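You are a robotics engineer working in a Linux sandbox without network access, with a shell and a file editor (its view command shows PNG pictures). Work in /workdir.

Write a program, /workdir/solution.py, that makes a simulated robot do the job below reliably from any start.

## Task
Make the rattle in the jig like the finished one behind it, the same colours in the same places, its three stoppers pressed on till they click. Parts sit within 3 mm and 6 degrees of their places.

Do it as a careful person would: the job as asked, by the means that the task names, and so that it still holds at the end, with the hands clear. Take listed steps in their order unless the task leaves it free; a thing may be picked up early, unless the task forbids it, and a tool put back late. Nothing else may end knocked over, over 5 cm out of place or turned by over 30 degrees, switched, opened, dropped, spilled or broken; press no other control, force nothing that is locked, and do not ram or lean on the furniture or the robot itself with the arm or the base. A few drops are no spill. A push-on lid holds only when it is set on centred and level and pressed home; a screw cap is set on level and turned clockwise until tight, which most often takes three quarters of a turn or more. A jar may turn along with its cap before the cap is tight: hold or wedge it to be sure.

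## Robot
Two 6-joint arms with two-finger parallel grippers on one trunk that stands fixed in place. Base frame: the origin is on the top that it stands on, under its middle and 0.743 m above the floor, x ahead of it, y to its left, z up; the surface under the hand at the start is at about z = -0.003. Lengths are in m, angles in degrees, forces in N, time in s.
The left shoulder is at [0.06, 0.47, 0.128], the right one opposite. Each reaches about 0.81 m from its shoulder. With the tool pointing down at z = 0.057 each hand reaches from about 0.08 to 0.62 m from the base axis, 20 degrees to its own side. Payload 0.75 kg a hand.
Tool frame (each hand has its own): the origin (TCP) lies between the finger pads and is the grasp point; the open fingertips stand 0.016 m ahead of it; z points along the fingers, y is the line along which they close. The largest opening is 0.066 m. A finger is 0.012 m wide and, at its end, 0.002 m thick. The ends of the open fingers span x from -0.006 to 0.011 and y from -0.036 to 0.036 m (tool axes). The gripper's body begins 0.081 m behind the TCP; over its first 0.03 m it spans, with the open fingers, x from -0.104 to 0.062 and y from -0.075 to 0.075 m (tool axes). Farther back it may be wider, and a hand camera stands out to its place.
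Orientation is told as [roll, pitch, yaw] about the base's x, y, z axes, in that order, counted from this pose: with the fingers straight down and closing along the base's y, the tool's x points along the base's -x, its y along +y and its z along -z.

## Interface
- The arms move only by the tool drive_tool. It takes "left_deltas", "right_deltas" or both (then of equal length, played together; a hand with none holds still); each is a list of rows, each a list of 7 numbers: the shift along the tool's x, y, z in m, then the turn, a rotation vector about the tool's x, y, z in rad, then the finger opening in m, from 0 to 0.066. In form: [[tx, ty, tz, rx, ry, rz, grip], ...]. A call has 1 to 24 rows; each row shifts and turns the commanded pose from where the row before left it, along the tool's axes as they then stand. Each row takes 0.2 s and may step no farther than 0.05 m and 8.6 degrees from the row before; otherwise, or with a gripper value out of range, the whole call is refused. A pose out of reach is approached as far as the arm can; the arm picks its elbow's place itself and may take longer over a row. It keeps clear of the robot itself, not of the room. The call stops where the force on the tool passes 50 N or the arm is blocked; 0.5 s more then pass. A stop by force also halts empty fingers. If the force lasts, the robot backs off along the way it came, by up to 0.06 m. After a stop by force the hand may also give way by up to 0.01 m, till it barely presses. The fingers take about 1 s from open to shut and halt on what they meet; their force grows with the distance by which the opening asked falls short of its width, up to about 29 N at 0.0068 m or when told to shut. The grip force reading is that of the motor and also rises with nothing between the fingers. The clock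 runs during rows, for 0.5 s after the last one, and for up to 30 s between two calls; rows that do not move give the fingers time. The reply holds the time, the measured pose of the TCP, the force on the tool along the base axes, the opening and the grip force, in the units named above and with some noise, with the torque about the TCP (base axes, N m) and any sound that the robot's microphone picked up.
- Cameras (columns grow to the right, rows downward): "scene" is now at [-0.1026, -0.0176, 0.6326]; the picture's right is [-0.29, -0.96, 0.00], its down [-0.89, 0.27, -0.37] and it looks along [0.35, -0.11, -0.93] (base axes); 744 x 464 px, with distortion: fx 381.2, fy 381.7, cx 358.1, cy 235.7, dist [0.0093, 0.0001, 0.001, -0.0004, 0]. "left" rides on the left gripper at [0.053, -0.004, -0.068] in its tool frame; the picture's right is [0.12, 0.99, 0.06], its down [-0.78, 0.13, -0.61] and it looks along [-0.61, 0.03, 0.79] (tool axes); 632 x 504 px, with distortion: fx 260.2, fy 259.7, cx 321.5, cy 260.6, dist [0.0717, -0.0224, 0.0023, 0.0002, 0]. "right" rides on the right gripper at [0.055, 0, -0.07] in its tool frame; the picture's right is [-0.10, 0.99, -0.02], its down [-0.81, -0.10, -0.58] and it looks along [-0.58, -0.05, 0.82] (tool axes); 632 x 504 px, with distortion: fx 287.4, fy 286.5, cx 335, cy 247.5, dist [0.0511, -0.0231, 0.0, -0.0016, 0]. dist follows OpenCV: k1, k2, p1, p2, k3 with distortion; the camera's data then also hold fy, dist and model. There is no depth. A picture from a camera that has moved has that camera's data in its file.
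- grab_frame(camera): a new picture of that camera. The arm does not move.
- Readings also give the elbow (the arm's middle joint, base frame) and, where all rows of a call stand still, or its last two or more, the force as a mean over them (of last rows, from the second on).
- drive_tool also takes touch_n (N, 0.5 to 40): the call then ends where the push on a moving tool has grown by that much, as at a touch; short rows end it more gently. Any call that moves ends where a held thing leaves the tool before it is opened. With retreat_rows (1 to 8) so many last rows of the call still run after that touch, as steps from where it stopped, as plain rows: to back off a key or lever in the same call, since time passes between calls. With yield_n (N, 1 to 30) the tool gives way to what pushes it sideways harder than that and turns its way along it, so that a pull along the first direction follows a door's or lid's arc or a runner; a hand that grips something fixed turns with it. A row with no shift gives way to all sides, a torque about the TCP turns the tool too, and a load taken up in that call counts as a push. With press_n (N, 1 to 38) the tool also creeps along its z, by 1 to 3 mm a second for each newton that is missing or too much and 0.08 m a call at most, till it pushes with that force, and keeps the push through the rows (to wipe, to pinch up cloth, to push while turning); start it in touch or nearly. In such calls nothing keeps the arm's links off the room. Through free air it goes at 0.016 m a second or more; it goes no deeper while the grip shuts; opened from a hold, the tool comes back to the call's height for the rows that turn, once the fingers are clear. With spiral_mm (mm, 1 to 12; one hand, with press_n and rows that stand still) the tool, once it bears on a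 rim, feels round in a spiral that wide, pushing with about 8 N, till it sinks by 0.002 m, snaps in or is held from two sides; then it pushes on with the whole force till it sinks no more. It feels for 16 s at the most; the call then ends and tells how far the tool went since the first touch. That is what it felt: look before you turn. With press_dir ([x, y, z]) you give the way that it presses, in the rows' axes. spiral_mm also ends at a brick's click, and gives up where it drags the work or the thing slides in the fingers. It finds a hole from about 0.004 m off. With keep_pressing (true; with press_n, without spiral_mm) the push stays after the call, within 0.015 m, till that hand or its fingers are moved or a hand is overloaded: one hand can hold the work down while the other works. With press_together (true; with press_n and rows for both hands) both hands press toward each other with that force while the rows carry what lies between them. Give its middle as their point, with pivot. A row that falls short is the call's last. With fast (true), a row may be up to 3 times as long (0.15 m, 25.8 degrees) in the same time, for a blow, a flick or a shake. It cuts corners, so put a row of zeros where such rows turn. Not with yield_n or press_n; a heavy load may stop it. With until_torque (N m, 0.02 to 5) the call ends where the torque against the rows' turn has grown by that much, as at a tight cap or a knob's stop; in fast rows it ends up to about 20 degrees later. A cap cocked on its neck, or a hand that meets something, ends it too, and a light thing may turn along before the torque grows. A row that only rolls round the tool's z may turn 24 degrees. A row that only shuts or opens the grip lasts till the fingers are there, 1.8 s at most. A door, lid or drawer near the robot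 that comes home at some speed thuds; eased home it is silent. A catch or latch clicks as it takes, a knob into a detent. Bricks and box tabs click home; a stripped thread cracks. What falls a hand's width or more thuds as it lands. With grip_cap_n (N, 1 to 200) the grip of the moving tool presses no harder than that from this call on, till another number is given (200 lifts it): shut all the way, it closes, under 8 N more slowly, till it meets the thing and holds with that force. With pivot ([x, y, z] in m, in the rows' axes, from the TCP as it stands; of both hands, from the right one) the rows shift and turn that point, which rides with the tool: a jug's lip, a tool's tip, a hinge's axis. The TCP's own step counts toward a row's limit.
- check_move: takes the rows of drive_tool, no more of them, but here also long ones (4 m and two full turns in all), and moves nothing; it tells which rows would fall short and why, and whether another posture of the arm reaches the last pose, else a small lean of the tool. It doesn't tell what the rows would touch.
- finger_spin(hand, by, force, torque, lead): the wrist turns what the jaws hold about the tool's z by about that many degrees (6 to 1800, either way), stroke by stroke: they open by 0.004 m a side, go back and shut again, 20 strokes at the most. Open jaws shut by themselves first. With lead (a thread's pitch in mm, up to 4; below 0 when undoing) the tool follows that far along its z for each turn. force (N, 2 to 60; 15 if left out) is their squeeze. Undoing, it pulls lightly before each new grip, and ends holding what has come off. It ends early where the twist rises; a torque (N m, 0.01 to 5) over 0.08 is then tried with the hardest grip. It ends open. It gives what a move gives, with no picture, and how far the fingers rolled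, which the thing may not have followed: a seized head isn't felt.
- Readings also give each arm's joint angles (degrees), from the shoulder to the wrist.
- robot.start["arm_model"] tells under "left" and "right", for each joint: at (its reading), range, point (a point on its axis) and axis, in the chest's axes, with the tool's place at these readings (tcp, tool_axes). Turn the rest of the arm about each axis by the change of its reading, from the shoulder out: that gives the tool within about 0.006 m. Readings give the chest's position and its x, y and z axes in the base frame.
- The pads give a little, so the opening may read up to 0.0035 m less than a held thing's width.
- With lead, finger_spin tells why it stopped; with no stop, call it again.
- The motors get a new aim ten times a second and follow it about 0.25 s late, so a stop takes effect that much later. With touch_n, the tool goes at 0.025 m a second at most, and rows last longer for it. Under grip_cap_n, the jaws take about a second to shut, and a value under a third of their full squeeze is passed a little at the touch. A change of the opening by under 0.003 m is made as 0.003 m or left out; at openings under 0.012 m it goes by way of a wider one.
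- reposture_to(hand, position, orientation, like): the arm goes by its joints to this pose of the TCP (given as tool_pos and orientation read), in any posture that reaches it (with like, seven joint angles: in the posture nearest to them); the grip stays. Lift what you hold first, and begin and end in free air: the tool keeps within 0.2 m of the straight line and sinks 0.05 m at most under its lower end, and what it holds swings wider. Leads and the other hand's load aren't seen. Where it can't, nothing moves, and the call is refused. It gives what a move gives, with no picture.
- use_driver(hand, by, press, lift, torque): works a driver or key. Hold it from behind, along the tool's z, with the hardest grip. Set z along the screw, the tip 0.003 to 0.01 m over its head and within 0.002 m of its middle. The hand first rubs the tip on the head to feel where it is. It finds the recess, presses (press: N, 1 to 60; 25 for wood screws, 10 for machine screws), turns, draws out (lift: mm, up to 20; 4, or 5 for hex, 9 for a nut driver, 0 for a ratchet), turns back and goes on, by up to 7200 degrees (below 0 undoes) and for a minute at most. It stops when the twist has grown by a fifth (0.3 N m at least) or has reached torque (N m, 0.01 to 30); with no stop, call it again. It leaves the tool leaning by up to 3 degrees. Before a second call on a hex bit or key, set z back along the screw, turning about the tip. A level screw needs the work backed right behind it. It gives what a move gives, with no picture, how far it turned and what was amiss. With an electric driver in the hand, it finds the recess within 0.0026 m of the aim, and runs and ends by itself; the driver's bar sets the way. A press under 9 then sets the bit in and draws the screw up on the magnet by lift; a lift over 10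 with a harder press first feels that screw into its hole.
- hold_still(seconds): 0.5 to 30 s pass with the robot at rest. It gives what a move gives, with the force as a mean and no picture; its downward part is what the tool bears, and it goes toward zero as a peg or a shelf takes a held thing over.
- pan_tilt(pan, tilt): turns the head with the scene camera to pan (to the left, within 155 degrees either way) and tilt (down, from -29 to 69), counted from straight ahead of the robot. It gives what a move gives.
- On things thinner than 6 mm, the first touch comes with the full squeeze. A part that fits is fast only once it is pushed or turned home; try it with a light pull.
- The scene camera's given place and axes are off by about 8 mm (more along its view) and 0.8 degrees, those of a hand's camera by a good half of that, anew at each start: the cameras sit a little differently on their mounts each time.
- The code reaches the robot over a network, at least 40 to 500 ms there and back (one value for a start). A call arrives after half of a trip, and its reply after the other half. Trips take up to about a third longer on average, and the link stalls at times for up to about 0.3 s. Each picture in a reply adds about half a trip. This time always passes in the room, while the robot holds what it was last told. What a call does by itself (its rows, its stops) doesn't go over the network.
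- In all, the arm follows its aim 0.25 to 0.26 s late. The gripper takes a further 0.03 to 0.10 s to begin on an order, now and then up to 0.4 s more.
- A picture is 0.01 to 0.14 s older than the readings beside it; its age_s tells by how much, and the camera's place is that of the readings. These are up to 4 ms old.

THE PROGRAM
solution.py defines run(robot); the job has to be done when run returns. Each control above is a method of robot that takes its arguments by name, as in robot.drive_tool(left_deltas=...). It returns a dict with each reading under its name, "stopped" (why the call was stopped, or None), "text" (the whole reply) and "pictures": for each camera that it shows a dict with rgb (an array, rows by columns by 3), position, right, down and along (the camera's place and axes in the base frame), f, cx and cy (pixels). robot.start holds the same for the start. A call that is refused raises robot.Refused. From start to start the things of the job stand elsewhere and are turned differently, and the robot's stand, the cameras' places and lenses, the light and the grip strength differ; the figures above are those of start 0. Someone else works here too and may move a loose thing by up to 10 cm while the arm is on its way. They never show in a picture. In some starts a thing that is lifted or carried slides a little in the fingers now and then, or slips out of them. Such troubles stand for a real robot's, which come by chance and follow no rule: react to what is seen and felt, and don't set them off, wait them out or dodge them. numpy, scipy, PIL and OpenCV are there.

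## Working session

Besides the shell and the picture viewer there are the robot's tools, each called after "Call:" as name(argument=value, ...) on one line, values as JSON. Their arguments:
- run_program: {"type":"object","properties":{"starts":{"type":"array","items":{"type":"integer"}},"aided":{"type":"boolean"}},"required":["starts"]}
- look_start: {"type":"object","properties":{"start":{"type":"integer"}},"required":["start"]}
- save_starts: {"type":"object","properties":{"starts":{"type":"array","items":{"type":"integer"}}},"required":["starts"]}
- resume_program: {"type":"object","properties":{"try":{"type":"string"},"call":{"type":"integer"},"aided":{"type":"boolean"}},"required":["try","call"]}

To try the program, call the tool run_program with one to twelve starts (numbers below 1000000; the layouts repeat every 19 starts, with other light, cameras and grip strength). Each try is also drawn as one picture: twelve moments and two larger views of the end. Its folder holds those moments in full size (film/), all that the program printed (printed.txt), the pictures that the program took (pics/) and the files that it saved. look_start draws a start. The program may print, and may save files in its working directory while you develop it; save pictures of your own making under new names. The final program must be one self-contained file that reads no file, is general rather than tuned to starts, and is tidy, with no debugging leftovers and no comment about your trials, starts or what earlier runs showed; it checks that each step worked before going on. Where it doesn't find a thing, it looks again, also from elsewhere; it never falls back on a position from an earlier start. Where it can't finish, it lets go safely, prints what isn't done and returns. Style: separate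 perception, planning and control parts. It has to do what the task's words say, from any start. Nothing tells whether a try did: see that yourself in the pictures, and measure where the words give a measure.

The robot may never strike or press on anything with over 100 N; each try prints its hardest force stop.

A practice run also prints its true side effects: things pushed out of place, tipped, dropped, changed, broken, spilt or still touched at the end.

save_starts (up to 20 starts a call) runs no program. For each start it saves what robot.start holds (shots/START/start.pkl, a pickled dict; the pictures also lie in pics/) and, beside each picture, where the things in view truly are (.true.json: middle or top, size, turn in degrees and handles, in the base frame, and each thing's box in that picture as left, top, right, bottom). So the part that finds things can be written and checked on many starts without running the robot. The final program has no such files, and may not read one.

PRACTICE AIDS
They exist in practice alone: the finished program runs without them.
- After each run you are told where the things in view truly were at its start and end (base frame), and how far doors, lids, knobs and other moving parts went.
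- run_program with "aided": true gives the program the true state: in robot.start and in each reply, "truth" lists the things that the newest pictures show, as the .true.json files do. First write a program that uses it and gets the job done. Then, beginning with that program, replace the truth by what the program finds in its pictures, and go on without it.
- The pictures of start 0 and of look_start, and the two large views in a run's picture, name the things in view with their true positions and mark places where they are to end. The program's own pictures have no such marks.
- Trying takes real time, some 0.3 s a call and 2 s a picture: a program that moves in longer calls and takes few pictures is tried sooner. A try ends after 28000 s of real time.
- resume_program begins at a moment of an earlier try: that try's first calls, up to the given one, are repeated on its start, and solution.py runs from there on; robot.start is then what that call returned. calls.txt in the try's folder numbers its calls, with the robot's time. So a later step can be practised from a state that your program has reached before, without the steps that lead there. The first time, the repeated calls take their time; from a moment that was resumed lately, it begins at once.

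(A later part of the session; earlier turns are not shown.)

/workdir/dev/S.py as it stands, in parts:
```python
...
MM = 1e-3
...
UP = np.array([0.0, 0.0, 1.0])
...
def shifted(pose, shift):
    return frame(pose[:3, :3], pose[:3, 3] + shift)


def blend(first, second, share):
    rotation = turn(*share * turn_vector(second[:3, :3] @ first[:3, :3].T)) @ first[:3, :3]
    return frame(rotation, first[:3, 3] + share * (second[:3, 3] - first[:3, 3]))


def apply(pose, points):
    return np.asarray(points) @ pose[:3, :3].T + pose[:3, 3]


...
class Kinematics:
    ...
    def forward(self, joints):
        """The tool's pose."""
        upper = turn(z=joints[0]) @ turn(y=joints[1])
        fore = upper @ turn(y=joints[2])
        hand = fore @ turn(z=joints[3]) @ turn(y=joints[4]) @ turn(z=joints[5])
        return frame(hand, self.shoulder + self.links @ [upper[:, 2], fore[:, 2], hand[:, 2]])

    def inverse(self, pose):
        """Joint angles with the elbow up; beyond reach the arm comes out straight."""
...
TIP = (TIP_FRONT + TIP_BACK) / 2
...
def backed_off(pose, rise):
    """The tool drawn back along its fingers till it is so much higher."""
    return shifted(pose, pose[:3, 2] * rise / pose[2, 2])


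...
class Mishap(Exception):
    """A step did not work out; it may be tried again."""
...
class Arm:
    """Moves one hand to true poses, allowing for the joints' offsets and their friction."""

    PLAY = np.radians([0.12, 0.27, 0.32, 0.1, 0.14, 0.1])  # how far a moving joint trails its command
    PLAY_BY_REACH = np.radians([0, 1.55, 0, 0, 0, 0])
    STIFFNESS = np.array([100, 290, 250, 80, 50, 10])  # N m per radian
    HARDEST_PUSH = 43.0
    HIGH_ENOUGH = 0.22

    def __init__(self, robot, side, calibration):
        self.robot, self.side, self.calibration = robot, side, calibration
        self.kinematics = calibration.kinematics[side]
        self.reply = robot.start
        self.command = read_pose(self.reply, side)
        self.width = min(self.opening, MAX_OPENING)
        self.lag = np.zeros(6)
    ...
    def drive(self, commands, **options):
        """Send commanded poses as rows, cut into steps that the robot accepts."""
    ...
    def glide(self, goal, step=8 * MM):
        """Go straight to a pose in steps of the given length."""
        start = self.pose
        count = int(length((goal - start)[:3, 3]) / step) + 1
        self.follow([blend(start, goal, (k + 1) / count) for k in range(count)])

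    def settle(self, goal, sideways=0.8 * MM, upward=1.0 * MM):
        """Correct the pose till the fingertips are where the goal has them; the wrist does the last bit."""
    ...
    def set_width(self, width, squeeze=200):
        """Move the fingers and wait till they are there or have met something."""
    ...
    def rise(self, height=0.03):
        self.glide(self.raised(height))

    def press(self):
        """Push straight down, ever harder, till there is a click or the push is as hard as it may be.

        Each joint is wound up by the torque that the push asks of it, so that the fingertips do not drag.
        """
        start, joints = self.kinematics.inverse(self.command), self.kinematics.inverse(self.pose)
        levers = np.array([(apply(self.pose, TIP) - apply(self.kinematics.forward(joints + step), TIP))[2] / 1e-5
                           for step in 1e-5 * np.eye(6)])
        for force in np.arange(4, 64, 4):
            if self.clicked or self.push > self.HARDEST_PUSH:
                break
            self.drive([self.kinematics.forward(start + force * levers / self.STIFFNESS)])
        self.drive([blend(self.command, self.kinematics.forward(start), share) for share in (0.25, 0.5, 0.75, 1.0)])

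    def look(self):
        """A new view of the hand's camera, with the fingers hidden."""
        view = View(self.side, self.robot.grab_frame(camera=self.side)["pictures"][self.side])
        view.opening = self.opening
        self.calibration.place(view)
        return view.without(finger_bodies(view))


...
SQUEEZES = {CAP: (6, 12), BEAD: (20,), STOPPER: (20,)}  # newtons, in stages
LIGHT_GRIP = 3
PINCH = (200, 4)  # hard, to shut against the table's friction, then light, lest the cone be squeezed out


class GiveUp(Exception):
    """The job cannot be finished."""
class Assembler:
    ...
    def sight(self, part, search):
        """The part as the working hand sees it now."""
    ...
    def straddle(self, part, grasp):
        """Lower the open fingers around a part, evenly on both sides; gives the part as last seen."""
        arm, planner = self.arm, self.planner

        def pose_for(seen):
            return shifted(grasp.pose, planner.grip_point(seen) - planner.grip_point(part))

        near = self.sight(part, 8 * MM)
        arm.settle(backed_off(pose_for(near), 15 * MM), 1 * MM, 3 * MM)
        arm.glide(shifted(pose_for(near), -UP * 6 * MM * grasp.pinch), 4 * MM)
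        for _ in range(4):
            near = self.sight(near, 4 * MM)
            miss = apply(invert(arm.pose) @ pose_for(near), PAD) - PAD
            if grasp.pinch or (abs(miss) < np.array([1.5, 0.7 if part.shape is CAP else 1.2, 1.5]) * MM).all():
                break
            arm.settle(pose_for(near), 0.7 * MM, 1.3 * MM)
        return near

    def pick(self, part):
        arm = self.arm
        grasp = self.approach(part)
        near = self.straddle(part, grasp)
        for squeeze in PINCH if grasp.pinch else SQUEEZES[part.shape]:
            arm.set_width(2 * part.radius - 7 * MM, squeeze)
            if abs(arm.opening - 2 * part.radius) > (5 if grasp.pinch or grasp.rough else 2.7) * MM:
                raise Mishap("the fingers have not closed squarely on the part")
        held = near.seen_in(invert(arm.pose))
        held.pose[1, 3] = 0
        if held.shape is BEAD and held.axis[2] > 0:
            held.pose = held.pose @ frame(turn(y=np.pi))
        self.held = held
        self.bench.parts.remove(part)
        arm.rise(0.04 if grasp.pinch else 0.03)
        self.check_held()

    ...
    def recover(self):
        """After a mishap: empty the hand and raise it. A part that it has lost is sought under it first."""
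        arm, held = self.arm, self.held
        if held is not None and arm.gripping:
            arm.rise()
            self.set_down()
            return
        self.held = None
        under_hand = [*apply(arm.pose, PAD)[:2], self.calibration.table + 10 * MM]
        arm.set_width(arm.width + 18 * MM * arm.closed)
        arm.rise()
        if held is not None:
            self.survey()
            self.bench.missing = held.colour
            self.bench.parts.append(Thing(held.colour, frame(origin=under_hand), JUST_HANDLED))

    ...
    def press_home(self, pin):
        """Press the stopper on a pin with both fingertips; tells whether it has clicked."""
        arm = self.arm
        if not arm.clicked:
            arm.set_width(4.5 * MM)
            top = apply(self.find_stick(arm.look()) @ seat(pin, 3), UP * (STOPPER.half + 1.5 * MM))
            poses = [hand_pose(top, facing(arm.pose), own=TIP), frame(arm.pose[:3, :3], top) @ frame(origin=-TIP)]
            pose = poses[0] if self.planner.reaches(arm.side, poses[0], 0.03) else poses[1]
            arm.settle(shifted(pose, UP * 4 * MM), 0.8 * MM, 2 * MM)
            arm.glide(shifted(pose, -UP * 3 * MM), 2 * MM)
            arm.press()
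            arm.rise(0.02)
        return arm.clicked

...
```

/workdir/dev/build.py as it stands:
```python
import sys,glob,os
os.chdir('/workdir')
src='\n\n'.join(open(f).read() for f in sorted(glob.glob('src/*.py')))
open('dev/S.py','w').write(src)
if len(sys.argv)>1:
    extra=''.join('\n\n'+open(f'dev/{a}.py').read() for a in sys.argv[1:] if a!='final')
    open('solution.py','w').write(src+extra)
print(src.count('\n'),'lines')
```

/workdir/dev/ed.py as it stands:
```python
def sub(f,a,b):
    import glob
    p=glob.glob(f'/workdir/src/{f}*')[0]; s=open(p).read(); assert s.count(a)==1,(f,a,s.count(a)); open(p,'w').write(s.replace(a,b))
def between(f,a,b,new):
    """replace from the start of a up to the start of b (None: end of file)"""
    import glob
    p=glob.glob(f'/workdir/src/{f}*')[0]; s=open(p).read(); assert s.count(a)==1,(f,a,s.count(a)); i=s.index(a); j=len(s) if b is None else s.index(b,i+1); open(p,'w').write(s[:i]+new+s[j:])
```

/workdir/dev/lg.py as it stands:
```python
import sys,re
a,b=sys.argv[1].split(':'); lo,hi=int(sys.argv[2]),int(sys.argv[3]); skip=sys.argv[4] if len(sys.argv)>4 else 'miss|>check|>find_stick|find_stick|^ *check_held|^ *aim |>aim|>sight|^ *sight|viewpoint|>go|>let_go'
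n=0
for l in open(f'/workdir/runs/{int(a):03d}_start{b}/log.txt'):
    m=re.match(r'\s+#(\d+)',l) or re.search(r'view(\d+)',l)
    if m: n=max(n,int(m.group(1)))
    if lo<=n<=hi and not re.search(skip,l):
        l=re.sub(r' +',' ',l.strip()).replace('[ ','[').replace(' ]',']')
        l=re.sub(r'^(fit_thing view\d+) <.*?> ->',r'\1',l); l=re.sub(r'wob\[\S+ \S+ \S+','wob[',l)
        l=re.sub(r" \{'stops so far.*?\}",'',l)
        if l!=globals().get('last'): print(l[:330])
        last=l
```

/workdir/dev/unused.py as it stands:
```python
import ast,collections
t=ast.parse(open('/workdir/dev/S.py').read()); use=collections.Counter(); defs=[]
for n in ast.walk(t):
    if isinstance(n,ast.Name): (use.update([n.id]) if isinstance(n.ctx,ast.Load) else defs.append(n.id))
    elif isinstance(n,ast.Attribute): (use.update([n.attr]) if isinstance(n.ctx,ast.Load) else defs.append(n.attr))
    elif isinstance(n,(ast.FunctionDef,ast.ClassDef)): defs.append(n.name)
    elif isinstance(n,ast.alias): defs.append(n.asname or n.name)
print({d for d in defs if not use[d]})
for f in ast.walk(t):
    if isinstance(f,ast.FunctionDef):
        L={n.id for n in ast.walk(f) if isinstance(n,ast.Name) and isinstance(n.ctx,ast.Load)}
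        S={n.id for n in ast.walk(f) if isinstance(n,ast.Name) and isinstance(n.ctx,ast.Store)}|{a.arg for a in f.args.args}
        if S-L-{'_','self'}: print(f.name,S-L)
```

Call:
run_program(starts=[238,40,14,49,13,229])

```text
start 238: the program ran to its end; ended at 1303 s after 750 calls; force stops 0; side effects: none; picture: runs/042_start238/film.png
truly, at the start (base frame, m): red bottle top middle [0.212, -0.282, 0.023], turned 112.0 degrees; white bead middle [0.318, 0.336, 0.018], turned -141.0 degrees; yellow bottle top middle [0.187, -0.227, 0.023], turned -75.0 degrees; green bottle top middle [0.292, -0.311, 0.023], turned -52.0 degrees; black bead middle [0.241, 0.243, 0.007], turned -146.0 degrees; red bottle top middle [0.269, -0.256, 0.023], turned 108.0 degrees; yellow bottle top middle [0.246, -0.201, 0.023], turned 122.0 degrees; blue bead middle [0.285, 0.159, 0.007], turned -105.0 degrees; green bottle top middle [0.235, -0.336, 0.023], turned 104.0 degrees; stopper middle [0.315, 0.298, 0.018], turned -57.0 degrees; stopper middle [0.345, 0.316, 0.018], turned 77.0 degrees; stopper middle [0.359, 0.449, 0.007], turned -51.0 degrees; rattle stick middle [0.342, 0.027, 0.034], turned 91.0 degrees; finished rattle middle [0.112, 0.024, 0.108], turned 91.0 degrees; bottle top board middle [0.241, -0.269, 0.011], turned 114.0 degrees; bead board middle [0.366, 0.345, 0.008], turned 82.0 degrees
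truly, at the end (base frame, m): red bottle top middle [0.212, -0.282, 0.023], turned 112.0 degrees; white bead middle [0.318, 0.336, 0.018], turned -141.0 degrees; yellow bottle top middle [0.187, -0.228, 0.023], turned -75.0 degrees; green bottle top middle [0.291, -0.311, 0.023], turned -52.0 degrees; black bead middle [0.241, 0.243, 0.007], turned -146.0 degrees; red bottle top middle [0.269, -0.257, 0.023], turned 108.0 degrees; yellow bottle top middle [0.246, -0.202, 0.023], turned 121.0 degrees; blue bead middle [0.285, 0.159, 0.007], turned -105.0 degrees; green bottle top middle [0.466, 0.184, 0.002], turned 109.0 degrees; stopper middle [0.315, 0.298, 0.018], turned -57.0 degrees; stopper middle [0.345, 0.316, 0.018], turned 77.0 degrees; stopper middle [0.359, 0.449, 0.007], turned -51.0 degrees; bead board middle [0.366, 0.345, 0.008], turned 82.0 degrees; bottle top board middle [0.24, -0.269, 0.011], turned 114.0 degrees
calls 750 cpu 81 filled [0, 0, 0]

start 40: the program ran to its end; ended at 872 s after 507 calls; force stops 4, the hardest at 56 N; side effects: none; picture: runs/042_start40/film.png
truly, at the start (base frame, m): red bottle top middle [0.362, 0.239, 0.021], turned -72.0 degrees; white bead middle [0.187, -0.338, 0.017], turned 72.0 degrees; yellow bottle top middle [0.302, 0.231, 0.021], turned -74.0 degrees; green bottle top middle [0.368, 0.178, 0.021], turned 108.0 degrees; black bead middle [0.304, -0.263, 0.005], turned -81.0 degrees; red bottle top middle [0.305, 0.173, 0.021], turned 109.0 degrees; yellow bottle top middle [0.373, 0.119, 0.021], turned -72.0 degrees; blue bead middle [0.435, -0.51, 0.005], turned -96.0 degrees; green bottle top middle [0.314, 0.113, 0.021], turned -90.0 degrees; stopper middle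 [0.243, -0.368, 0.017], turned -177.0 degrees; stopper middle [0.252, -0.429, 0.017], turned -34.0 degrees; stopper middle [0.261, -0.463, 0.017], turned -52.0 degrees; bottle top board middle [0.337, 0.175, 0.01], turned -84.0 degrees; rattle stick middle [0.325, -0.102, 0.033], turned -93.0 degrees; finished rattle middle [0.555, -0.113, 0.106], turned -93.0 degrees; bead board middle [0.243, -0.413, 0.006], turned -88.0 degrees
truly, at the end (base frame, m): red bottle top middle [0.362, 0.239, 0.021], turned -72.0 degrees; white bead middle [0.187, -0.338, 0.017], turned 72.0 degrees; yellow bottle top middle [0.302, 0.231, 0.021], turned -74.0 degrees; green bottle top middle [0.313, -0.411, 0.005], turned 2.0 degrees; black bead middle [0.304, -0.263, 0.005], turned -81.0 degrees; red bottle top middle [0.305, 0.173, 0.021], turned 109.0 degrees; yellow bottle top middle [0.373, 0.119, 0.021], turned -72.0 degrees; blue bead middle [0.435, -0.51, 0.005], turned -96.0 degrees; green bottle top middle [0.314, 0.113, 0.021], turned -90.0 degrees; stopper middle [0.243, -0.368, 0.017], turned -177.0 degrees; stopper middle [0.252, -0.429, 0.017], turned -34.0 degrees; stopper middle [0.261, -0.463, 0.017], turned -52.0 degrees; bead board middle [0.243, -0.413, 0.006], turned -88.0 degrees; bottle top board middle [0.337, 0.175, 0.01], turned -84.0 degrees; rattle stick middle [0.325, -0.102, 0.033], turned -93.0 degrees
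calls 507 cpu 83 filled [0, 0, 0] 377go 485go

start 14: the program ran to its end; ended at 1177 s after 647 calls; force stops 1, the hardest at 50 N; side effects: none; picture: runs/042_start14/film.png
truly, at the start (base frame, m): red bottle top middle [0.344, 0.183, 0.023], turned 79.0 degrees; white bead middle [0.297, -0.365, 0.018], turned -53.0 degrees; yellow bottle top middle [0.345, 0.31, 0.023], turned 98.0 degrees; green bottle top middle [0.276, 0.185, 0.023], turned 76.0 degrees; black bead middle [0.354, -0.471, 0.006], turned 63.0 degrees; red bottle top middle [0.278, 0.249, 0.023], turned -86.0 degrees; yellow bottle top middle [0.278, 0.313, 0.023], turned -101.0 degrees; blue bead middle [0.402, -0.347, 0.006], turned 8.0 degrees; green bottle top middle [0.342, 0.248, 0.023], turned -68.0 degrees; stopper middle [0.259, -0.255, 0.006], turned -21.0 degrees; stopper middle [0.265, -0.336, 0.018], turned 34.0 degrees; stopper middle [0.293, -0.434, 0.018], turned -53.0 degrees; finished rattle middle [0.516, -0.059, 0.107], turned -86.0 degrees; bottle top board middle [0.31, 0.248, 0.011], turned -91.0 degrees; rattle stick middle [0.286, -0.074, 0.036], turned -86.0 degrees; bead board middle [0.247, -0.366, 0.007], turned -76.0 degrees
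truly, at the end (base frame, m): 
calls 647 cpu 79 filled [0, 0, 0] 622go

start 49: the program ran to its end; ended at 1265 s after 679 calls; force stops 4, the hardest at 54 N; side effects: none; picture: runs/042_start49/film.png
truly, at the start (base frame, m): red bottle top middle [0.295, 0.179, 0.024], turned 97.0 degrees; white bead middle [0.298, -0.288, 0.02], turned 87.0 degrees; yellow bottle top middle [0.287, 0.304, 0.024], turned 110.0 degrees; green bottle top middle [0.352, 0.31, 0.024], turned -84.0 degrees; black bead middle [0.365, -0.046, 0.007], turned 116.0 degrees; red bottle top middle [0.364, 0.184, 0.024], turned -77.0 degrees; yellow bottle top middle [0.29, 0.241, 0.024], turned -79.0 degrees; blue bead middle [0.329, -0.064, 0.007], turned -40.0 degrees; green bottle top middle [0.356, 0.248, 0.024], turned -108.0 degrees; stopper middle [0.33, -0.307, 0.02], turned 40.0 degrees; stopper middle [0.38, -0.305, 0.02], turned -153.0 degrees; stopper middle [0.315, -0.487, 0.007], turned 109.0 degrees; finished rattle middle [0.479, -0.053, 0.108], turned -85.0 degrees; rattle stick middle [0.249, -0.072, 0.037], turned -85.0 degrees; bottle top board middle [0.324, 0.244, 0.012], turned -85.0 degrees; bead board middle [0.346, -0.346, 0.008], turned -46.0 degrees
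truly, at the end (base frame, m): red bottle top middle [0.295, 0.179, 0.024], turned 97.0 degrees; white bead middle [0.298, -0.288, 0.02], turned 87.0 degrees; yellow bottle top middle [0.287, 0.304, 0.024], turned 110.0 degrees; green bottle top middle [0.352, 0.31, 0.024], turned -84.0 degrees; black bead middle [0.365, -0.046, 0.007], turned 116.0 degrees; red bottle top middle [0.364, 0.184, 0.024], turned -77.0 degrees; yellow bottle top middle [0.29, 0.241, 0.024], turned -79.0 degrees; blue bead middle [0.329, -0.064, 0.007], turned -40.0 degrees; green bottle top middle [0.008, -0.177, 0.003], turned 136.0 degrees; stopper middle [0.33, -0.307, 0.02], turned 40.0 degrees; stopper middle [0.38, -0.305, 0.02], turned -153.0 degrees; stopper middle [0.315, -0.487, 0.007], turned 109.0 degrees; bead board middle [0.346, -0.346, 0.008], turned -46.0 degrees; bottle top board middle [0.324, 0.244, 0.012], turned -85.0 degrees; rattle stick middle [0.249, -0.072, 0.037], turned -85.0 degrees
calls 679 cpu 102 filled [0, 0, 0]

start 13: the program ran to its end; ended at 706 s after 407 calls; force stops 1, the hardest at 63 N; side effects: none; picture: runs/042_start13/film.png
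truly, at the start (base frame, m): red bottle top middle [0.371, 0.331, 0.022], turned -63.0 degrees; white bead middle [0.285, -0.323, 0.005], turned 42.0 degrees; yellow bottle top middle [0.358, 0.394, 0.022], turned 99.0 degrees; green bottle top middle [0.292, 0.38, 0.022], turned 103.0 degrees; black bead middle [0.178, -0.301, 0.005], turned 133.0 degrees; red bottle top middle [0.307, 0.318, 0.022], turned -64.0 degrees; yellow bottle top middle [0.385, 0.271, 0.022], turned -69.0 degrees; blue bead middle [0.235, -0.129, 0.015], turned 1.0 degrees; green bottle top middle [0.32, 0.253, 0.022], turned 98.0 degrees; stopper middle [0.348, -0.232, 0.017], turned -13.0 degrees; stopper middle [0.362, -0.288, 0.017], turned -85.0 degrees; stopper middle [0.379, -0.33, 0.017], turned 122.0 degrees; bead board middle [0.36, -0.296, 0.006], turned -75.0 degrees; bottle top board middle [0.339, 0.324, 0.01], turned -77.0 degrees; finished rattle middle [0.491, 0.039, 0.105], turned -86.0 degrees; rattle stick middle [0.261, 0.022, 0.034], turned -86.0 degrees
truly, at the end (base frame, m): 
calls 407 cpu 78 filled [0, 0, 0] 81check_held 123go 276go 384go

start 229: the program ran to its end; ended at 1504 s after 711 calls; force stops 0; side effects: none; picture: runs/042_start229/film.png
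truly, at the start (base frame, m): red bottle top middle [0.156, 0.203, 0.019], turned 99.0 degrees; white bead middle [0.213, -0.284, 0.003], turned -26.0 degrees; yellow bottle top middle [0.224, 0.255, 0.019], turned -94.0 degrees; green bottle top middle [0.212, 0.134, 0.019], turned 96.0 degrees; black bead middle [0.303, -0.16, 0.003], turned 170.0 degrees; red bottle top middle [0.149, 0.141, 0.019], turned -99.0 degrees; yellow bottle top middle [0.16, 0.262, 0.019], turned 83.0 degrees; blue bead middle [0.385, -0.374, 0.003], turned 17.0 degrees; green bottle top middle [0.219, 0.197, 0.019], turned 89.0 degrees; stopper middle [0.328, -0.301, 0.014], turned 105.0 degrees; stopper middle [0.373, -0.452, 0.003], turned 50.0 degrees; stopper middle [0.214, -0.551, 0.003], turned -74.0 degrees; finished rattle middle [0.439, -0.118, 0.104], turned -94.0 degrees; rattle stick middle [0.209, -0.104, 0.031], turned -94.0 degrees; bottle top board middle [0.187, 0.199, 0.007], turned -96.0 degrees; bead board middle [0.311, -0.358, 0.004], turned -84.0 degrees
truly, at the end (base frame, m): red bottle top middle [0.156, 0.203, 0.019], turned 99.0 degrees; white bead middle [0.213, -0.284, 0.003], turned -26.0 degrees; yellow bottle top middle [0.224, 0.255, 0.019], turned -94.0 degrees; green bottle top middle [0.075, -0.179, -0.002], turned -44.0 degrees; black bead middle [0.303, -0.16, 0.003], turned 170.0 degrees; red bottle top middle [0.149, 0.141, 0.019], turned -99.0 degrees; yellow bottle top middle [0.16, 0.262, 0.019], turned 83.0 degrees; blue bead middle [0.385, -0.374, 0.003], turned 17.0 degrees; green bottle top middle [0.219, 0.197, 0.019], turned 89.0 degrees; stopper middle [0.328, -0.301, 0.014], turned 105.0 degrees; stopper middle [0.373, -0.452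, 0.003], turned 50.0 degrees; stopper middle [0.214, -0.551, 0.003], turned -74.0 degrees; bead board middle [0.311, -0.358, 0.004], turned -84.0 degrees; bottle top board middle [0.187, 0.199, 0.007], turned -96.0 degrees; finished rattle middle [0.439, -0.118, 0.104], turned -94.0 degrees; rattle stick middle [0.209, -0.104, 0.031], turned -94.0 degrees
calls 711 cpu 106 filled [0, 0, 0] 419check_held
```

```bash
cd /workdir && for d in runs/042_start*; do grep TRIAL $d/log.txt | sed "s/TRIAL/${d##*start}/"; done | sort -k2,2 -s | awk '{printf "%s%s", $0, (NR%2?" | ":"\n")}'; for d in runs/042_start*; do echo $d; grep -h '!!' $d/log.txt | cut -c1-110; tail -1 $d/log.txt | cut -c1-150; done
```

```text
13 a 3 left 209 0 0 31.9 -0.7 -0.7 -2.1 -1.2 -0.2 35.6 | 13 a 6 left 281 0 0 32.0 0.0 0.3 -2.0 -0.3 -0.3 38.3
14 a 6 - 104 0 0 14.2 -2.4 0.9 -2.6 -1.7 -0.0 9.6 | 14 a 6 - 361 0 0 23.9 -0.3 2.8 -2.7 -1.7 0.4 19.4
14 a 6 - 503 0 0 28.6 1.7 -2.3 -2.5 -1.7 0.0 22.6 | 229 a 6 - 82 0 0 18.4 0.1 0.6 -2.7 -0.4 -0.0 20.0
229 a 6 - 370 0 0 30.6 -0.6 0.8 -2.4 -0.8 -0.0 31.1 | 229 a 6 - 472 0 0 30.6 1.8 -1.1 -2.5 -0.8 0.1 24.2
229 a 6 - 616 0 0 37.0 -0.5 0.6 -2.3 -1.2 -0.0 32.7 | 238 a 3 left 183 0 0 17.3 0.5 0.1 -2.0 -2.5 1.1 10.6
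238 a 6 - 250 0 0 13.8 0.4 1.5 -2.5 -2.8 1.4 12.4 | 238 a 6 - 434 0 0 18.5 -2.5 -0.7 -2.4 -2.6 1.2 10.4
238 a 6 - 722 0 0 15.7 0.9 -0.3 -2.2 -2.0 0.4 13.9 | 40 a 6 - 106 0 0 21.0 -1.9 1.6 -2.0 -2.0 0.1 14.6
40 a 6 - 230 0 0 23.8 -0.7 0.6 -1.9 -1.8 -0.1 15.7 | 40 a 0 force 461
49 a 3 left 96 0 0 18.7 -1.2 -0.1 -3.3 -2.8 1.8 14.9 | 49 a 6 - 327 0 0 33.6 -0.2 -1.1 -3.3 -1.4 0.3 22.3
49 a 6 - 393 0 0 30.4 -0.2 -1.9 -3.3 -1.7 -0.1 22.8 | 49 a 6 - 586 0 0 28.8 -0.3 -0.1 -3.1 -1.7 0.0 20.1
13 b 5 left 128 16.0 6 20.1 -0.3 -0.0 -2.1 -0.6 -0.0 21.6 | 13 b 6 - 364 26.8 0 26.8 0.5 0.3 -2.5 -1.2 -0.5 35.4
14 b 6 - 193 18.0 6 24.1 0.0 0.4 -2.5 -1.7 0.0 27.3 | 14 b 6 - 243 13.9 12 25.1 0.0 0.6 -2.7 -1.7 -0.0 21.2
14 b 6 - 410 16.9 6 21.9 0.5 0.6 -2.4 -2.0 0.2 20.2 | 14 b 6 - 598 16.7 6 23.1 0.2 -0.2 -2.0 -1.4 -0.0 21.6
229 b 6 - 157 22.0 0 22.0 0.1 1.5 -2.1 -0.1 -0.2 22.8 | 229 b 6 - 319 24.0 0 24.0 0.1 0.4 -2.3 -0.8 -0.1 22.4
229 b 6 - 447 15.8 6 25.4 0.1 -1.0 -2.4 -0.8 -0.0 21.9 | 229 b 6 - 594 22.5 0 22.5 -0.4 -0.8 -2.2 -1.2 -0.0 23.7
238 b 6 - 168 7.8 18 25.3 1.2 -0.6 -2.5 -1.5 0.2 25.1 | 238 b 6 - 324 4.5 18 26.1 0.3 -0.3 -2.2 -1.0 -0.0 25.1
238 b 6 - 578 2.6 18 23.5 -1.1 1.2 -1.9 -1.7 -0.2 21.4 | 238 b 6 - 603 12.1 12 22.2 -0.2 0.7 -2.4 -1.7 0.0 23.2
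40 b 6 - 82 15.8 12 25.1 0.1 0.2 -2.3 -1.6 -0.3 23.2 | 40 b 6 - 255 11.1 6 21.2 -0.9 0.1 -2.5 -1.8 0.4 15.8
40 b 1 force 451 21.4 0 21.4 -1.0 -0.0 -2.4 | 49 b 6 - 188 22.5 0 22.5 1.3 0.5 -3.0 -1.7 0.0 15.6
49 b 6 - 370 17.6 6 22.9 -0.1 0.0 -2.9 -1.2 -0.2 18.5 | 49 b 6 - 527 10.9 6 21.2 0.1 -0.6 -3.1 -1.7 0.1 20.5
49 b 6 - 677 12.8 6 23.8 -1.0 -0.4 -3.1 -1.2 -0.1 23.1 | 13 c 6 - 193 17.9 12 31.0 0.2 0.8 -2.4 -1.2 -0.1 30.3
13 c 6 - 259 21.6 18 31.5 0.2 0.8 -2.0 -0.1 -0.4 36.8 | 14 c 6 - 129 16.9 18 31.1 1.0 -0.3 -2.6 -1.7 0.2 24.1
14 c 6 - 339 21.7 18 32.6 -0.1 -0.5 -2.2 -1.7 -0.4 28.1 | 14 c 6 - 456 15.7 18 35.8 -0.1 0.1 -2.9 -1.4 0.3 31.0
229 c 6 - 184 16.2 12 30.8 0.3 1.2 -2.4 -0.1 -0.2 28.6 | 229 c 6 - 295 13.4 24 34.1 -0.7 -0.4 -2.3 -1.2 -0.2 31.4
229 c 6 - 499 19.6 18 40.0 -0.7 1.6 -2.6 -0.4 0.1 44.5 | 229 c 6 - 659 21.9 12 31.0 -1.1 0.4 -2.5 -1.2 0.2 26.7
238 c 6 - 117 8.4 24 31.3 0.1 0.1 -2.0 -1.3 0.1 28.1 | 238 c 6 - 408 11.6 24 31.0 -0.6 0.5 -2.3 -1.0 -0.1 34.2
238 c 6 - 462 10.3 30 33.1 -0.3 0.5 -2.4 -1.5 0.2 29.1 | 238 c 6 - 695 8.7 30 33.5 -0.2 0.3 -2.5 -1.3 0.2 35.6
40 c 1 force 121 17.8 12 30.5 -0.4 -0.6 -2.3 | 40 c 6 - 285 10.9 24 32.1 -0.8 -1.1 -2.2 -1.8 -0.2 35.6
40 c 1 force 408 23.1 6 30.9 0.5 0.3 -2.3 | 49 c 6 - 147 10.8 30 32.1 0.2 -0.7 -3.2 -1.2 -0.3 34.8
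49 c 1 force 343 17.7 18 33.8 0.1 0.5 -3.1 | 49 c 6 - 458 13.8 24 38.5 0.2 0.5 -3.4 -1.4 -0.0 34.6
49 c 1 force 650 17.9 24 37.9 1.0 0.7 -3.3 | 13 d 6 - 234 18.9 12 30.5 0.8 0.7 -2.6 -0.1 -0.1 29.6
13 d 6 left 389 22.8 6 30.0 -0.1 -0.4 -2.4 -1.7 -0.1 24.5 | 14 d 3 left 214 19.7 18 32.1 -0.5 -0.7 -2.2 -1.7 -0.1 28.4
14 d 6 - 267 17.2 12 30.0 -0.2 0.1 -2.5 -1.7 -0.1 22.9 | 14 d 6 - 531 16.7 18 28.9 0.1 0.3 -2.6 -1.4 0.0 26.0
14 d 3 left 575 18.0 18 32.8 0.3 0.8 -2.3 -1.7 -0.2 34.1 | 229 d 6 - 133 24.3 6 26.0 0.4 -0.3 -2.1 -0.1 -0.3 29.5
229 d 6 - 264 16.3 6 26.5 0.2 -0.4 -2.3 -0.4 -0.0 27.2 | 229 d 6 - 553 21.8 12 26.6 0.4 -0.9 -2.3 -0.8 0.1 31.3
229 d 6 - 685 16.9 12 27.1 -0.3 0.3 -2.2 -0.4 -0.4 29.7 | 238 d 3 left 227 15.4 18 25.5 -0.9 0.2 -2.5 -1.7 0.1 24.3
238 d 6 - 298 8.4 24 31.3 -0.3 -0.3 -2.4 -0.9 -0.1 33.2 | 238 d 3 left 523 3.6 24 26.9 1.3 0.5 -2.5 -0.4 -0.3 24.4
238 d 3 left 667 11.0 18 29.3 -0.0 0.8 -2.3 -1.5 -0.0 28.3 | 40 d 6 - 185 18.6 12 30.8 0.5 -0.8 -2.0 -1.6 -0.2 28.2
40 d 6 left 382 15.2 12 26.3 -1.6 -1.3 -2.2 -1.8 0.0 27.3 | 49 d 1 force 164 12.0 24 34.8 0.2 1.1 -3.4
49 d 6 - 258 19.3 6 25.1 0.3 -0.3 -3.0 -1.4 -0.1 26.7 | 49 d 3 left 427 14.0 12 30.3 1.6 -0.1 -3.6 -1.4 0.1 21.9
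49 d 3 left 563 12.1 12 28.9 0.9 -0.7 -3.1 -1.4 -0.3 29.1 | 13 e 2 other 105 7.0 18 27.4 0.5 -0.1 -2.2 9.2 -0.1 29.1
13 e 2 other 327 26.3 0 26.3 0.8 -0.0 -2.6 9.7 -0.1 38.9 | 14 e 6 - 153 14.0 12 22.1 0.2 -0.0 -2.8 -1.4 0.0 21.9
14 e 6 - 384 16.7 6 22.0 0.1 -0.1 -2.2 -1.4 0.0 15.0 | 14 e 6 - 482 14.3 12 24.4 0.7 0.3 -2.5 -1.4 0.1 26.3
229 e 2 other 201 16.5 6 22.2 0.5 0.2 -2.2 7.7 0.1 25.4 | 229 e 2 other 387 19.0 6 26.3 0.6 -0.4 -2.5 12.0 -0.2 28.5
229 e 4 other 421 14.5 6 20.8 0.6 0.6 -2.3 4.2 -0.1 27.9 | 229 e 2 other 569 24.4 0 24.4 0.2 0.2 -2.1 10.9 -0.3 27.6
238 e 6 - 141 11.9 12 20.5 0.2 0.3 -2.4 -1.3 0.1 17.0 | 238 e 6 - 380 0.9 24 23.8 -0.9 0.4 -2.4 -1.0 0.1 23.3
238 e 6 - 549 10.3 18 28.0 0.6 0.3 -2.1 -1.0 -0.3 22.8 | 238 e 6 - 628 10.7 18 23.2 0.7 1.9 -2.3 -1.3 -0.1 26.9
40 e 6 - 210 15.9 6 21.2 1.9 -0.2 -2.2 -1.4 0.1 17.6 | 40 e 6 - 328 11.8 6 21.8 -0.3 0.8 -2.2 -1.4 -0.1 16.0
40 e 2 other 424 24.8 0 24.8 -0.2 0.3 -2.3 10.4 -0.0 35.7 | 49 e 6 - 215 11.0 12 26.5 -0.5 -0.7 -3.3 -1.0 0.1 19.9
49 e 6 - 288 16.3 6 24.3 0.2 0.4 -3.4 -1.2 0.0 21.0 | 49 e 6 - 502 16.3 6 26.3 1.4 0.1 -3.2 -1.2 -0.1 19.7
49 e 2 other 632 12.3 12 25.1 -0.6 -0.5 -2.8 9.4 -0.2 27.8 | 13 f 6 - 167 9.6 24 32.5 -0.1 0.1 -2.6 -1.5 -0.0 29.1
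13 f 1 force 341 27.6 6 37.8 0.5 -1.3 -2.4 | 14 f 1 force 169 20.1 18 33.6 0.4 -0.2 -2.4
14 f 6 - 313 18.5 12 30.4 -0.3 0.0 -2.7 -1.7 0.0 25.7 | 14 f 6 - 555 21.0 18 32.5 0.5 0.3 -2.4 -1.7 0.1 26.1
14 f 6 left 627 10.9 24 35.2 1.3 -1.1 -2.3 -1.7 0.1 29.1 | 229 f 6 - 108 18.6 18 30.7 -0.2 -0.0 -2.1 -0.4 -0.4 33.8
229 f 6 - 348 15.6 18 30.3 1.4 -0.6 -2.6 -0.8 0.0 30.7 | 229 f 6 - 526 13.8 24 36.0 0.1 0.1 -2.3 -0.4 -0.1 34.3
229 f 6 - 709 19.2 12 32.3 0.3 -0.0 -2.5 -0.1 -0.0 34.1 | 238 f 6 - 89 9.6 24 30.2 0.2 0.3 -2.5 -1.0 -0.2 28.0
238 f 6 - 352 10.2 30 37.1 1.0 0.9 -2.1 -1.8 0.4 31.2 | 238 f 3 left 501 11.3 24 30.6 0.1 1.4 -2.4 -1.5 0.1 30.9
238 f 6 - 749 8.2 30 38.0 0.4 0.0 -2.1 -1.5 0.1 35.7 | 40 f 3 left 157 16.7 18 32.9 -0.7 -0.3 -2.1 -0.9 -0.3 28.4
40 f 6 - 353 19.2 24 36.8 0.1 -0.5 -2.1 -1.6 -0.1 39.7 | 40 f 6 left 490 20.9 12 35.1 0.9 1.2 -2.1 -1.8 -0.1 34.0
49 f 3 left 81 12.1 24 31.3 -0.2 -0.1 -3.4 -1.2 -0.0 29.1 | 49 f 1 force 233 9.4 24 34.0 -1.3 -0.6 -3.0
49 f 3 left 477 15.1 18 35.0 0.2 -0.1 -3.0 -1.7 0.1 29.2 | 49 f 6 - 613 18.7 18 31.1 0.9 -0.7 -3.3 -1.2 -0.0 28.4
13 g 4 other 83 7.1 6 13.8 -0.6 -0.8 -2.1 4.4 -0.2 18.8 | 13 g 2 other 309 28.2 0 28.2 0.2 -1.0 -2.4 12.0 0.2 27.7
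14 g 3 left 77 10.4 0 10.4 0.3 1.0 -2.3 -1.4 0.5 6.1 | 14 g 6 - 289 19.2 0 19.2 0.0 -0.7 -2.2 -0.9 -0.1 12.7
14 g 3 left 430 17.3 0 17.3 -0.5 0.7 -2.4 -0.9 -0.1 16.0 | 229 g 6 - 224 10.6 0 10.6 2.1 -0.7 -2.1 0.3 -0.3 14.4
229 g 2 other 239 19.5 0 19.5 -0.9 -0.7 -2.4 11.6 -0.0 20.1 | 229 g 2 other 402 16.4 0 16.4 -0.4 0.0 -2.3 12.0 -0.2 20.3
229 g 2 other 632 24.1 0 24.1 -1.4 0.9 -2.3 12.0 0.0 18.6 | 238 g 6 - 207 6.4 6 15.2 -0.6 0.5 -2.0 -0.9 0.0 11.9
238 g 3 left 269 5.0 6 11.3 2.1 0.5 -2.4 -1.0 -0.1 11.7 | 238 g 3 left 482 12.8 0 12.8 0.8 -1.1 -2.4 -0.9 -0.1 6.8
238 g 3 left 647 7.0 6 15.8 0.5 -1.0 -2.1 2.3 -0.1 15.0 | 40 g 3 left 138 17.3 0 17.3 -2.3 -0.0 -2.6 -1.2 0.0 11.2
40 g 2 other 302 12.0 0 12.0 -0.2 0.7 -2.3 8.9 0.1 19.5 | 40 g 2 other 438 25.0 0 25.0 -0.1 -0.5 -2.3 13.1 0.0 25.6
49 g 3 left 116 5.8 6 11.3 1.6 0.4 -3.6 -0.7 0.2 11.7 | 49 g 3 left 305 11.8 0 11.8 -0.2 0.2 -3.4 -0.7 0.1 13.2
49 g 2 other 408 15.4 0 15.4 0.4 0.2 -3.1 13.3 -0.1 20.6 | 49 g 2 other 542 18.1 0 18.1 0.3 0.6 -3.2 9.8 -0.2 18.6
runs/042_start13
!! check_held Mishap('the part does not sit in the fingers')
!! go Mishap('stopped in row 5 (right hand): the held thing left the tool; the commanded pose is now the measu
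!! go Mishap('stopped in row 10 (right hand): the held thing left the tool; the commanded pose is now the meas
!! go Mishap('stopped in row 15 (right hand): the held thing left the tool; the commanded pose is now the meas
withdraw -> True  0.0s
runs/042_start14
!! go Mishap('stopped in row 24 (right hand): the held thing left the tool; the commanded pose is now the meas
withdraw -> True  0.0s
runs/042_start229
!! check_held Mishap('the part does not sit in the fingers')
withdraw -> True  0.0s
runs/042_start238
withdraw -> True  0.0s
runs/042_start40
!! go Mishap('stopped in row 18 (right hand): the held thing left the tool; the commanded pose is now the meas
!! go Mishap('stopped in row 4 (right hand): the held thing left the tool; the commanded pose is now the measu
withdraw -> True  0.0s
runs/042_start49
withdraw -> True  0.0s
```

```bash
cd /workdir/dev && python3 - <<'EOF'
from ed import *
between('50', '    def press(self):', '    def look(self):', '''    @contextlib.contextmanager
    def pressing(self, hardest):
        """Push straight down, ever harder, till there is a click or the push is so hard; ease off afterwards.

        Each joint is wound up by the torque that the push asks of it, so that the fingertips do not drag.
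        """
        start, joints = self.kinematics.inverse(self.command), self.kinematics.inverse(self.pose)
        levers = np.array([(apply(self.pose, TIP) - apply(self.kinematics.forward(joints + step), TIP))[2] / 1e-5
                           for step in 1e-5 * np.eye(6)])
        for force in np.arange(4, 64, 4):
            if self.clicked or self.push > hardest:
                break
            self.drive([self.kinematics.forward(start + force * levers / self.STIFFNESS)])
        try:
            yield
        finally:
            self.drive([blend(self.command, self.kinematics.forward(start), share) for share in (0.25, 0.5, 0.75, 1)])

''')
sub('50', '''    HARDEST_PUSH = 43.0
''', '')
sub('60', '''lest the cone be squeezed out
''', '''lest the cone be squeezed out
HOLD_DOWN = 20  # keeps pinching fingertips from riding up the cone
HARDEST_PUSH = 43
''')
sub('60', '''        arm.glide(shifted(pose_for(near), -UP * 6 * MM * grasp.pinch), 4 * MM)
''', '''        if grasp.pinch:
            arm.settle(backed_off(pose_for(near), 4 * MM), 1 * MM, 2 * MM)
            arm.glide(shifted(pose_for(near), -UP * 2 * MM), 2 * MM)
            return self.sight(near, 4 * MM)
        arm.glide(pose_for(near), 4 * MM)
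''')
sub('60', '''if grasp.pinch or (abs(miss)''', '''if (abs(miss)''')
sub('60', '''        for squeeze in PINCH if grasp.pinch else SQUEEZES[part.shape]:
            arm.set_width(2 * part.radius - 7 * MM, squeeze)
            if abs(arm.opening - 2 * part.radius) > (5 if grasp.pinch or grasp.rough else 2.7) * MM:
                raise Mishap("the fingers have not closed squarely on the part")
''', '''        with arm.pressing(HOLD_DOWN) if grasp.pinch else contextlib.nullcontext():
            for squeeze in PINCH if grasp.pinch else SQUEEZES[part.shape]:
                arm.set_width(2 * part.radius - 7 * MM, squeeze)
                if abs(arm.opening - 2 * part.radius) > (5 if grasp.pinch or grasp.rough else 2.7) * MM:
                    raise Mishap("the fingers have not closed squarely on the part")
''')
sub('60', '''        arm.rise(0.04 if grasp.pinch else 0.03)
''', '''        arm.rise()
''')
sub('60', '''            arm.press()
            arm.rise(0.02)''', '''            with arm.pressing(HARDEST_PUSH):
                pass
            arm.rise(0.02)''')
EOF
cd .. && python3 dev/build.py; cd dev; python3 th2.py 39 2>&1 | tail -12; python3 lg.py 39:203 660 722 'miss|fit_thing|locate|>go|go ->|>approach|learn|check_held|find_stick|>aim|aim ->' | cut -c1-150 | grep -v " n1 "
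```

```text
1915 lines
39_start203 stopper [ 1.6 -0.1 -4.6  0.1 -0.5  0.5  4.7  1.6  8.1 -6.1 -2.3  1.8  3.5  9.6 -6.2 -1.7 -1.  -1.4 -0.7]
cols: aim2(3) before(3) endmiss(3) aim3(3) heldxz ax(2) dheld(3)
cap 45 
 mean [ 0.25  0.11 -2.78 -0.03  0.03 -0.31  0.12  0.21  1.12 -0.21 -0.22  8.82  2.54  8.79 -1.29 -0.06 -0.01  0.    0.02] 
 std  [0.52 0.66 0.76 0.29 0.29 0.76 0.71 0.82 1.56 0.61 0.77 1.52 0.93 2.04 4.38 0.33 0.07 0.06 0.23]
bead 24 
 mean [ 0.46  0.13 -2.88  0.09  0.05  0.1  -0.3  -0.04  1.16  0.64  0.1   8.87  3.02 10.48  0.46  0.62  0.05 -0.05  0.06] 
 std  [0.58 0.73 0.91 0.35 0.44 0.48 0.51 0.72 1.22 0.56 0.71 1.09 0.66 1.2  2.86 2.19 0.28 0.2  0.79]
stopper 17 
 mean [ 0.36 -0.34 -3.28  0.01 -0.01 -0.26  0.17  0.76  3.22 -0.15 -0.35  6.98  3.04 10.88 -0.92 -0.52 -0.14  0.04  0.46] 
 std  [0.67 1.17 0.83 0.33 0.45 0.69 0.6  0.59 0.87 0.49 0.61 0.68 0.75 1.17 1.73 2.49 0.34 0.38 0.6 ]
held <orange [1.9 -0.1 10.] ax[0.4 -0.9 -57.3] q0.90>
>thread 0
#661 t1105 r n12 [277.9 38.1 94.4] [-4.9, -2.0, 4.0] F [-4.7, -13.5, -0.8] w9.5>15.4/18.2
held <orange [2.1 -0.5 9.7] ax[-2.9 -2.8 -57.2] q0.54>
aim-pose [-8.6 0.4 -17.5]
#663 t1107 r n2 [269.7 38.5 84.6] [-5.1, -1.9, 4.1] F [10.9, 29.5, 3.1] w9.5>15.4/17.6
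held <orange [3.5 -0.7 9.6] ax[-6.2 -1.7 -56.9] q0.57>
aim-pose [1.6 0. -4.6]
#668 t1112 r n8 [275.3 40.5 74.6] [-3.3, -3.1, 4.0] F [-2.0, -5.3, 5.4] w9.5>15.4/18.0
held <orange [2.5 -0.3 8.2] ax[-6.9 -3.2 -56.8] q0.70>
aim-pose [-5.9 -2.7 1.8]
#671 t1115 r n2 [268.2 37.6 81.9] [-3.7, -3.1, 4.0] F [11.3, 27.1, 1.5] w9.5>15.4/17.5
held <orange [2.7 0.2 7.7] ax[-9.7 -4.5 -56.3] q0.70>
aim-pose [1.7 -0.6 -4.9]
#675 t1119 r n8 [271.8 38.9 70.7] [-2.7, -3.6, 4.1] F [4.3, 10.1, 11.0] w9.5>15.4/17.3
held <orange [2.7 0. 7.5] ax[-11. -3.9 -56.1] q0.77>
aim-pose [-1.4 -1.6 4.2]
#678 t1122 r n2 [270.8 37.7 85.5] [-3.0, -3.4, 3.9] F [8.6, 18.9, -1.0] w9.5>15.4/18.3
held <orange [2.9 0.1 7.4] ax[-12.3 -3.3 -55.9] q0.63>
aim-pose [0. -0.4 -3.2]
#681 t1125 r n7 [271.2 37. 70.6] [-1.9, -4.2, 4.1] F [-1.9, -8.5, 4.4] w9.5>15.4/17.3
held <orange [2.8 -0. 7.4] ax[-12.9 -2. -55.8] q0.73>
aim-pose [-1. -0.1 4.5]
#684 t1127 r n2 [269. 36.9 80.2] [-2.5, -4.0, 4.2] F [0.4, -0.8, -7.6] w9.5>15.4/17.5
held <orange [3.7 0.4 6.8] ax[-15.4 -2.8 -55.1] q0.60>
aim-pose [2.2 -0.5 -4.8]
#690 t1134 r n8 [272.2 38.4 70.4] [-1.1, -4.4, 4.4] F [4.8, 10.1, 12.9] w9.5>15.4/17.4
held <orange [3.1 -0. 6.9] ax[-16.2 -0.5 -54.9] q0.87>
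aim-pose [-0.8 -0.2 4.]
!! thread Mishap('the part does not go on the pin')
>recover
#693 t1136 r n4 [272.5 37.7 99.4] [-1.7, -4.1, 3.7] F [0.6, 0.4, -6.4] w9.5>15.4/16.9
>set_down
>lay
#694 t1140 r n17 [149.5 -147.3 37.6] [-3.4, -15.3, 78.7] F [0.2, 1.8, 5.5] w9.5>15.4/17.7
#698 t1144 r n2 [146.9 -147.2 12.6] [-3.2, -14.8, 78.5] F [-0.5, -0.4, 5.6] w9.5>15.4/17.9
>let_go
#700 t1146 r n3 [148.3 -148.8 11.] [-2.9, -14.3, 78.6] F [-0.7, -9.9, 3.1] w28.5>28.1/0.0 {'grip_cap_n': 200}
#701 t1148 r n4 [148.9 -149. 34.6] [-3.4, -14.3, 78.4] F [2.0, -0.7, -10.1] w28.5>28.4/0.1
>mount orange 0
>seated orange 0 0.7
#703 t1151 r n12 [275.1 35.8 115.7] [-4.8, -0.6, 27.2] F [-10.6, -26.3, -5.8] w66.0>66.1/0.1
#705 t1155 r n12 [273.5 27.4 117.3] [-2.6, -3.8, -19.0] F [11.0, 25.0, 3.0] w66.0>66.1/0.0
seated -> False 0.3s
mount -> False 0.3s
>mount orange 0
>find orange
>inspect [149.8 -139.3 7.7]
#707 t1161 r n24 [124.1 -142.7 75.] [-1.5, 3.1, 126.7] F [0.7, 7.5, 2.0] w66.0>66.1/0.0
#708 t1162 r n3 [123.9 -142.7 74.8] [-1.5, 3.1, 126.9] F [1.9, 6.8, 2.2] w66.0>66.1/0.0
#710 t1164 r n7 [181.2 -116.4 69.5] [-1.2, 4.2, 112.4] F [-3.8, -11.7, -0.9] w66.0>66.1/0.0
inspect -> [<orange [148.5 -141.8 6.6] ax[1.1 0.6 57.3] q2.91>] 1.9s
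find -> <orange [148.5 -141.8 6.6] ax[1.1 0.6 57.3] q4.00> 1.9s
>pick <orange [148.5 -141.8 6.6] ax[1.1 0.6 57.3] q4.00>
#712 t1170 r n10 [147.3 -150.2 41.2] [0.7, 3.5, 149.1] F [1.1, 2.5, 6.0] w30.5>31.0/0.1
approach -> <grasp [146.2 -140.3 18.1]y-213t[0. 0.] w31 c-0.2> 0.4s
>sight <orange [148.5 -141.8 6.6] ax[1.1 0.6 57.3] q4.00> 0.008
sight -> <orange [148.9 -141.6 6.6] ax[0.5 -0.2 57.3] q0.95> 0.0s
#715 t1173 r n4 [146.6 -149. 14.7] [1.1, 3.5, 149.4] F [0.8, 1.7, 6.0] w30.5>31.0/0.1
>sight <orange [148.9 -141.6 6.6] ax[0.5 -0.2 57.3] q0.95> 0.004
sight -> <orange [149.1 -141.3 6.8] ax[-0.5 0.4 57.3] q0.84> 0.1s
straddled orange [1.2 0.3 -5.3] ax [-0.6 -0. -57.3]
#717 t1175 r n3 [146.5 -149.1 14.1] [1.2, 3.5, 149.7] F [-0.9, -5.7, 4.5] w9.5>15.7/18.2 {'grip_cap_n': 20}
#718 t1176 r n3 [146.5 -149.1 14.1] [1.2, 3.5, 149.7] F [-1.2, -4.8, 5.9] w9.5>15.7/18.0 {'grip_cap_n': 20}
#719 t1178 r n4 [147. -148.8 41.9] [1.4, 3.8, 149.7] F [-0.3, 0.5, -9.8] w9.5>15.7/18.7
held <orange [3.6 -0. 10.4] ax[-0.1 -0.5 -57.3] q1.00>
>thread 0
#721 t1184 r n24 [251.3 -8.8 92.8] [-4.9, -1.5, 16.6] F [-7.5, -16.5, -3.7] w9.5>15.7/18.7
#722 t1185 r n5 [276.7 39. 91.7] [-4.6, -2.3, 4.5] F [-10.0, -26.2, -4.1] w9.5>15.7/18.4
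```

```bash
cd /workdir && python3 dev/build.py && (cd dev; python3 unused.py); awk 'length>120{print FILENAME": "FNR}' src/*.py; python3 dev/build.py dbg; cp -r src /tmp/src_043
```

```text
1915 lines
{'__init__', '_', 'run'}
1915 lines
```

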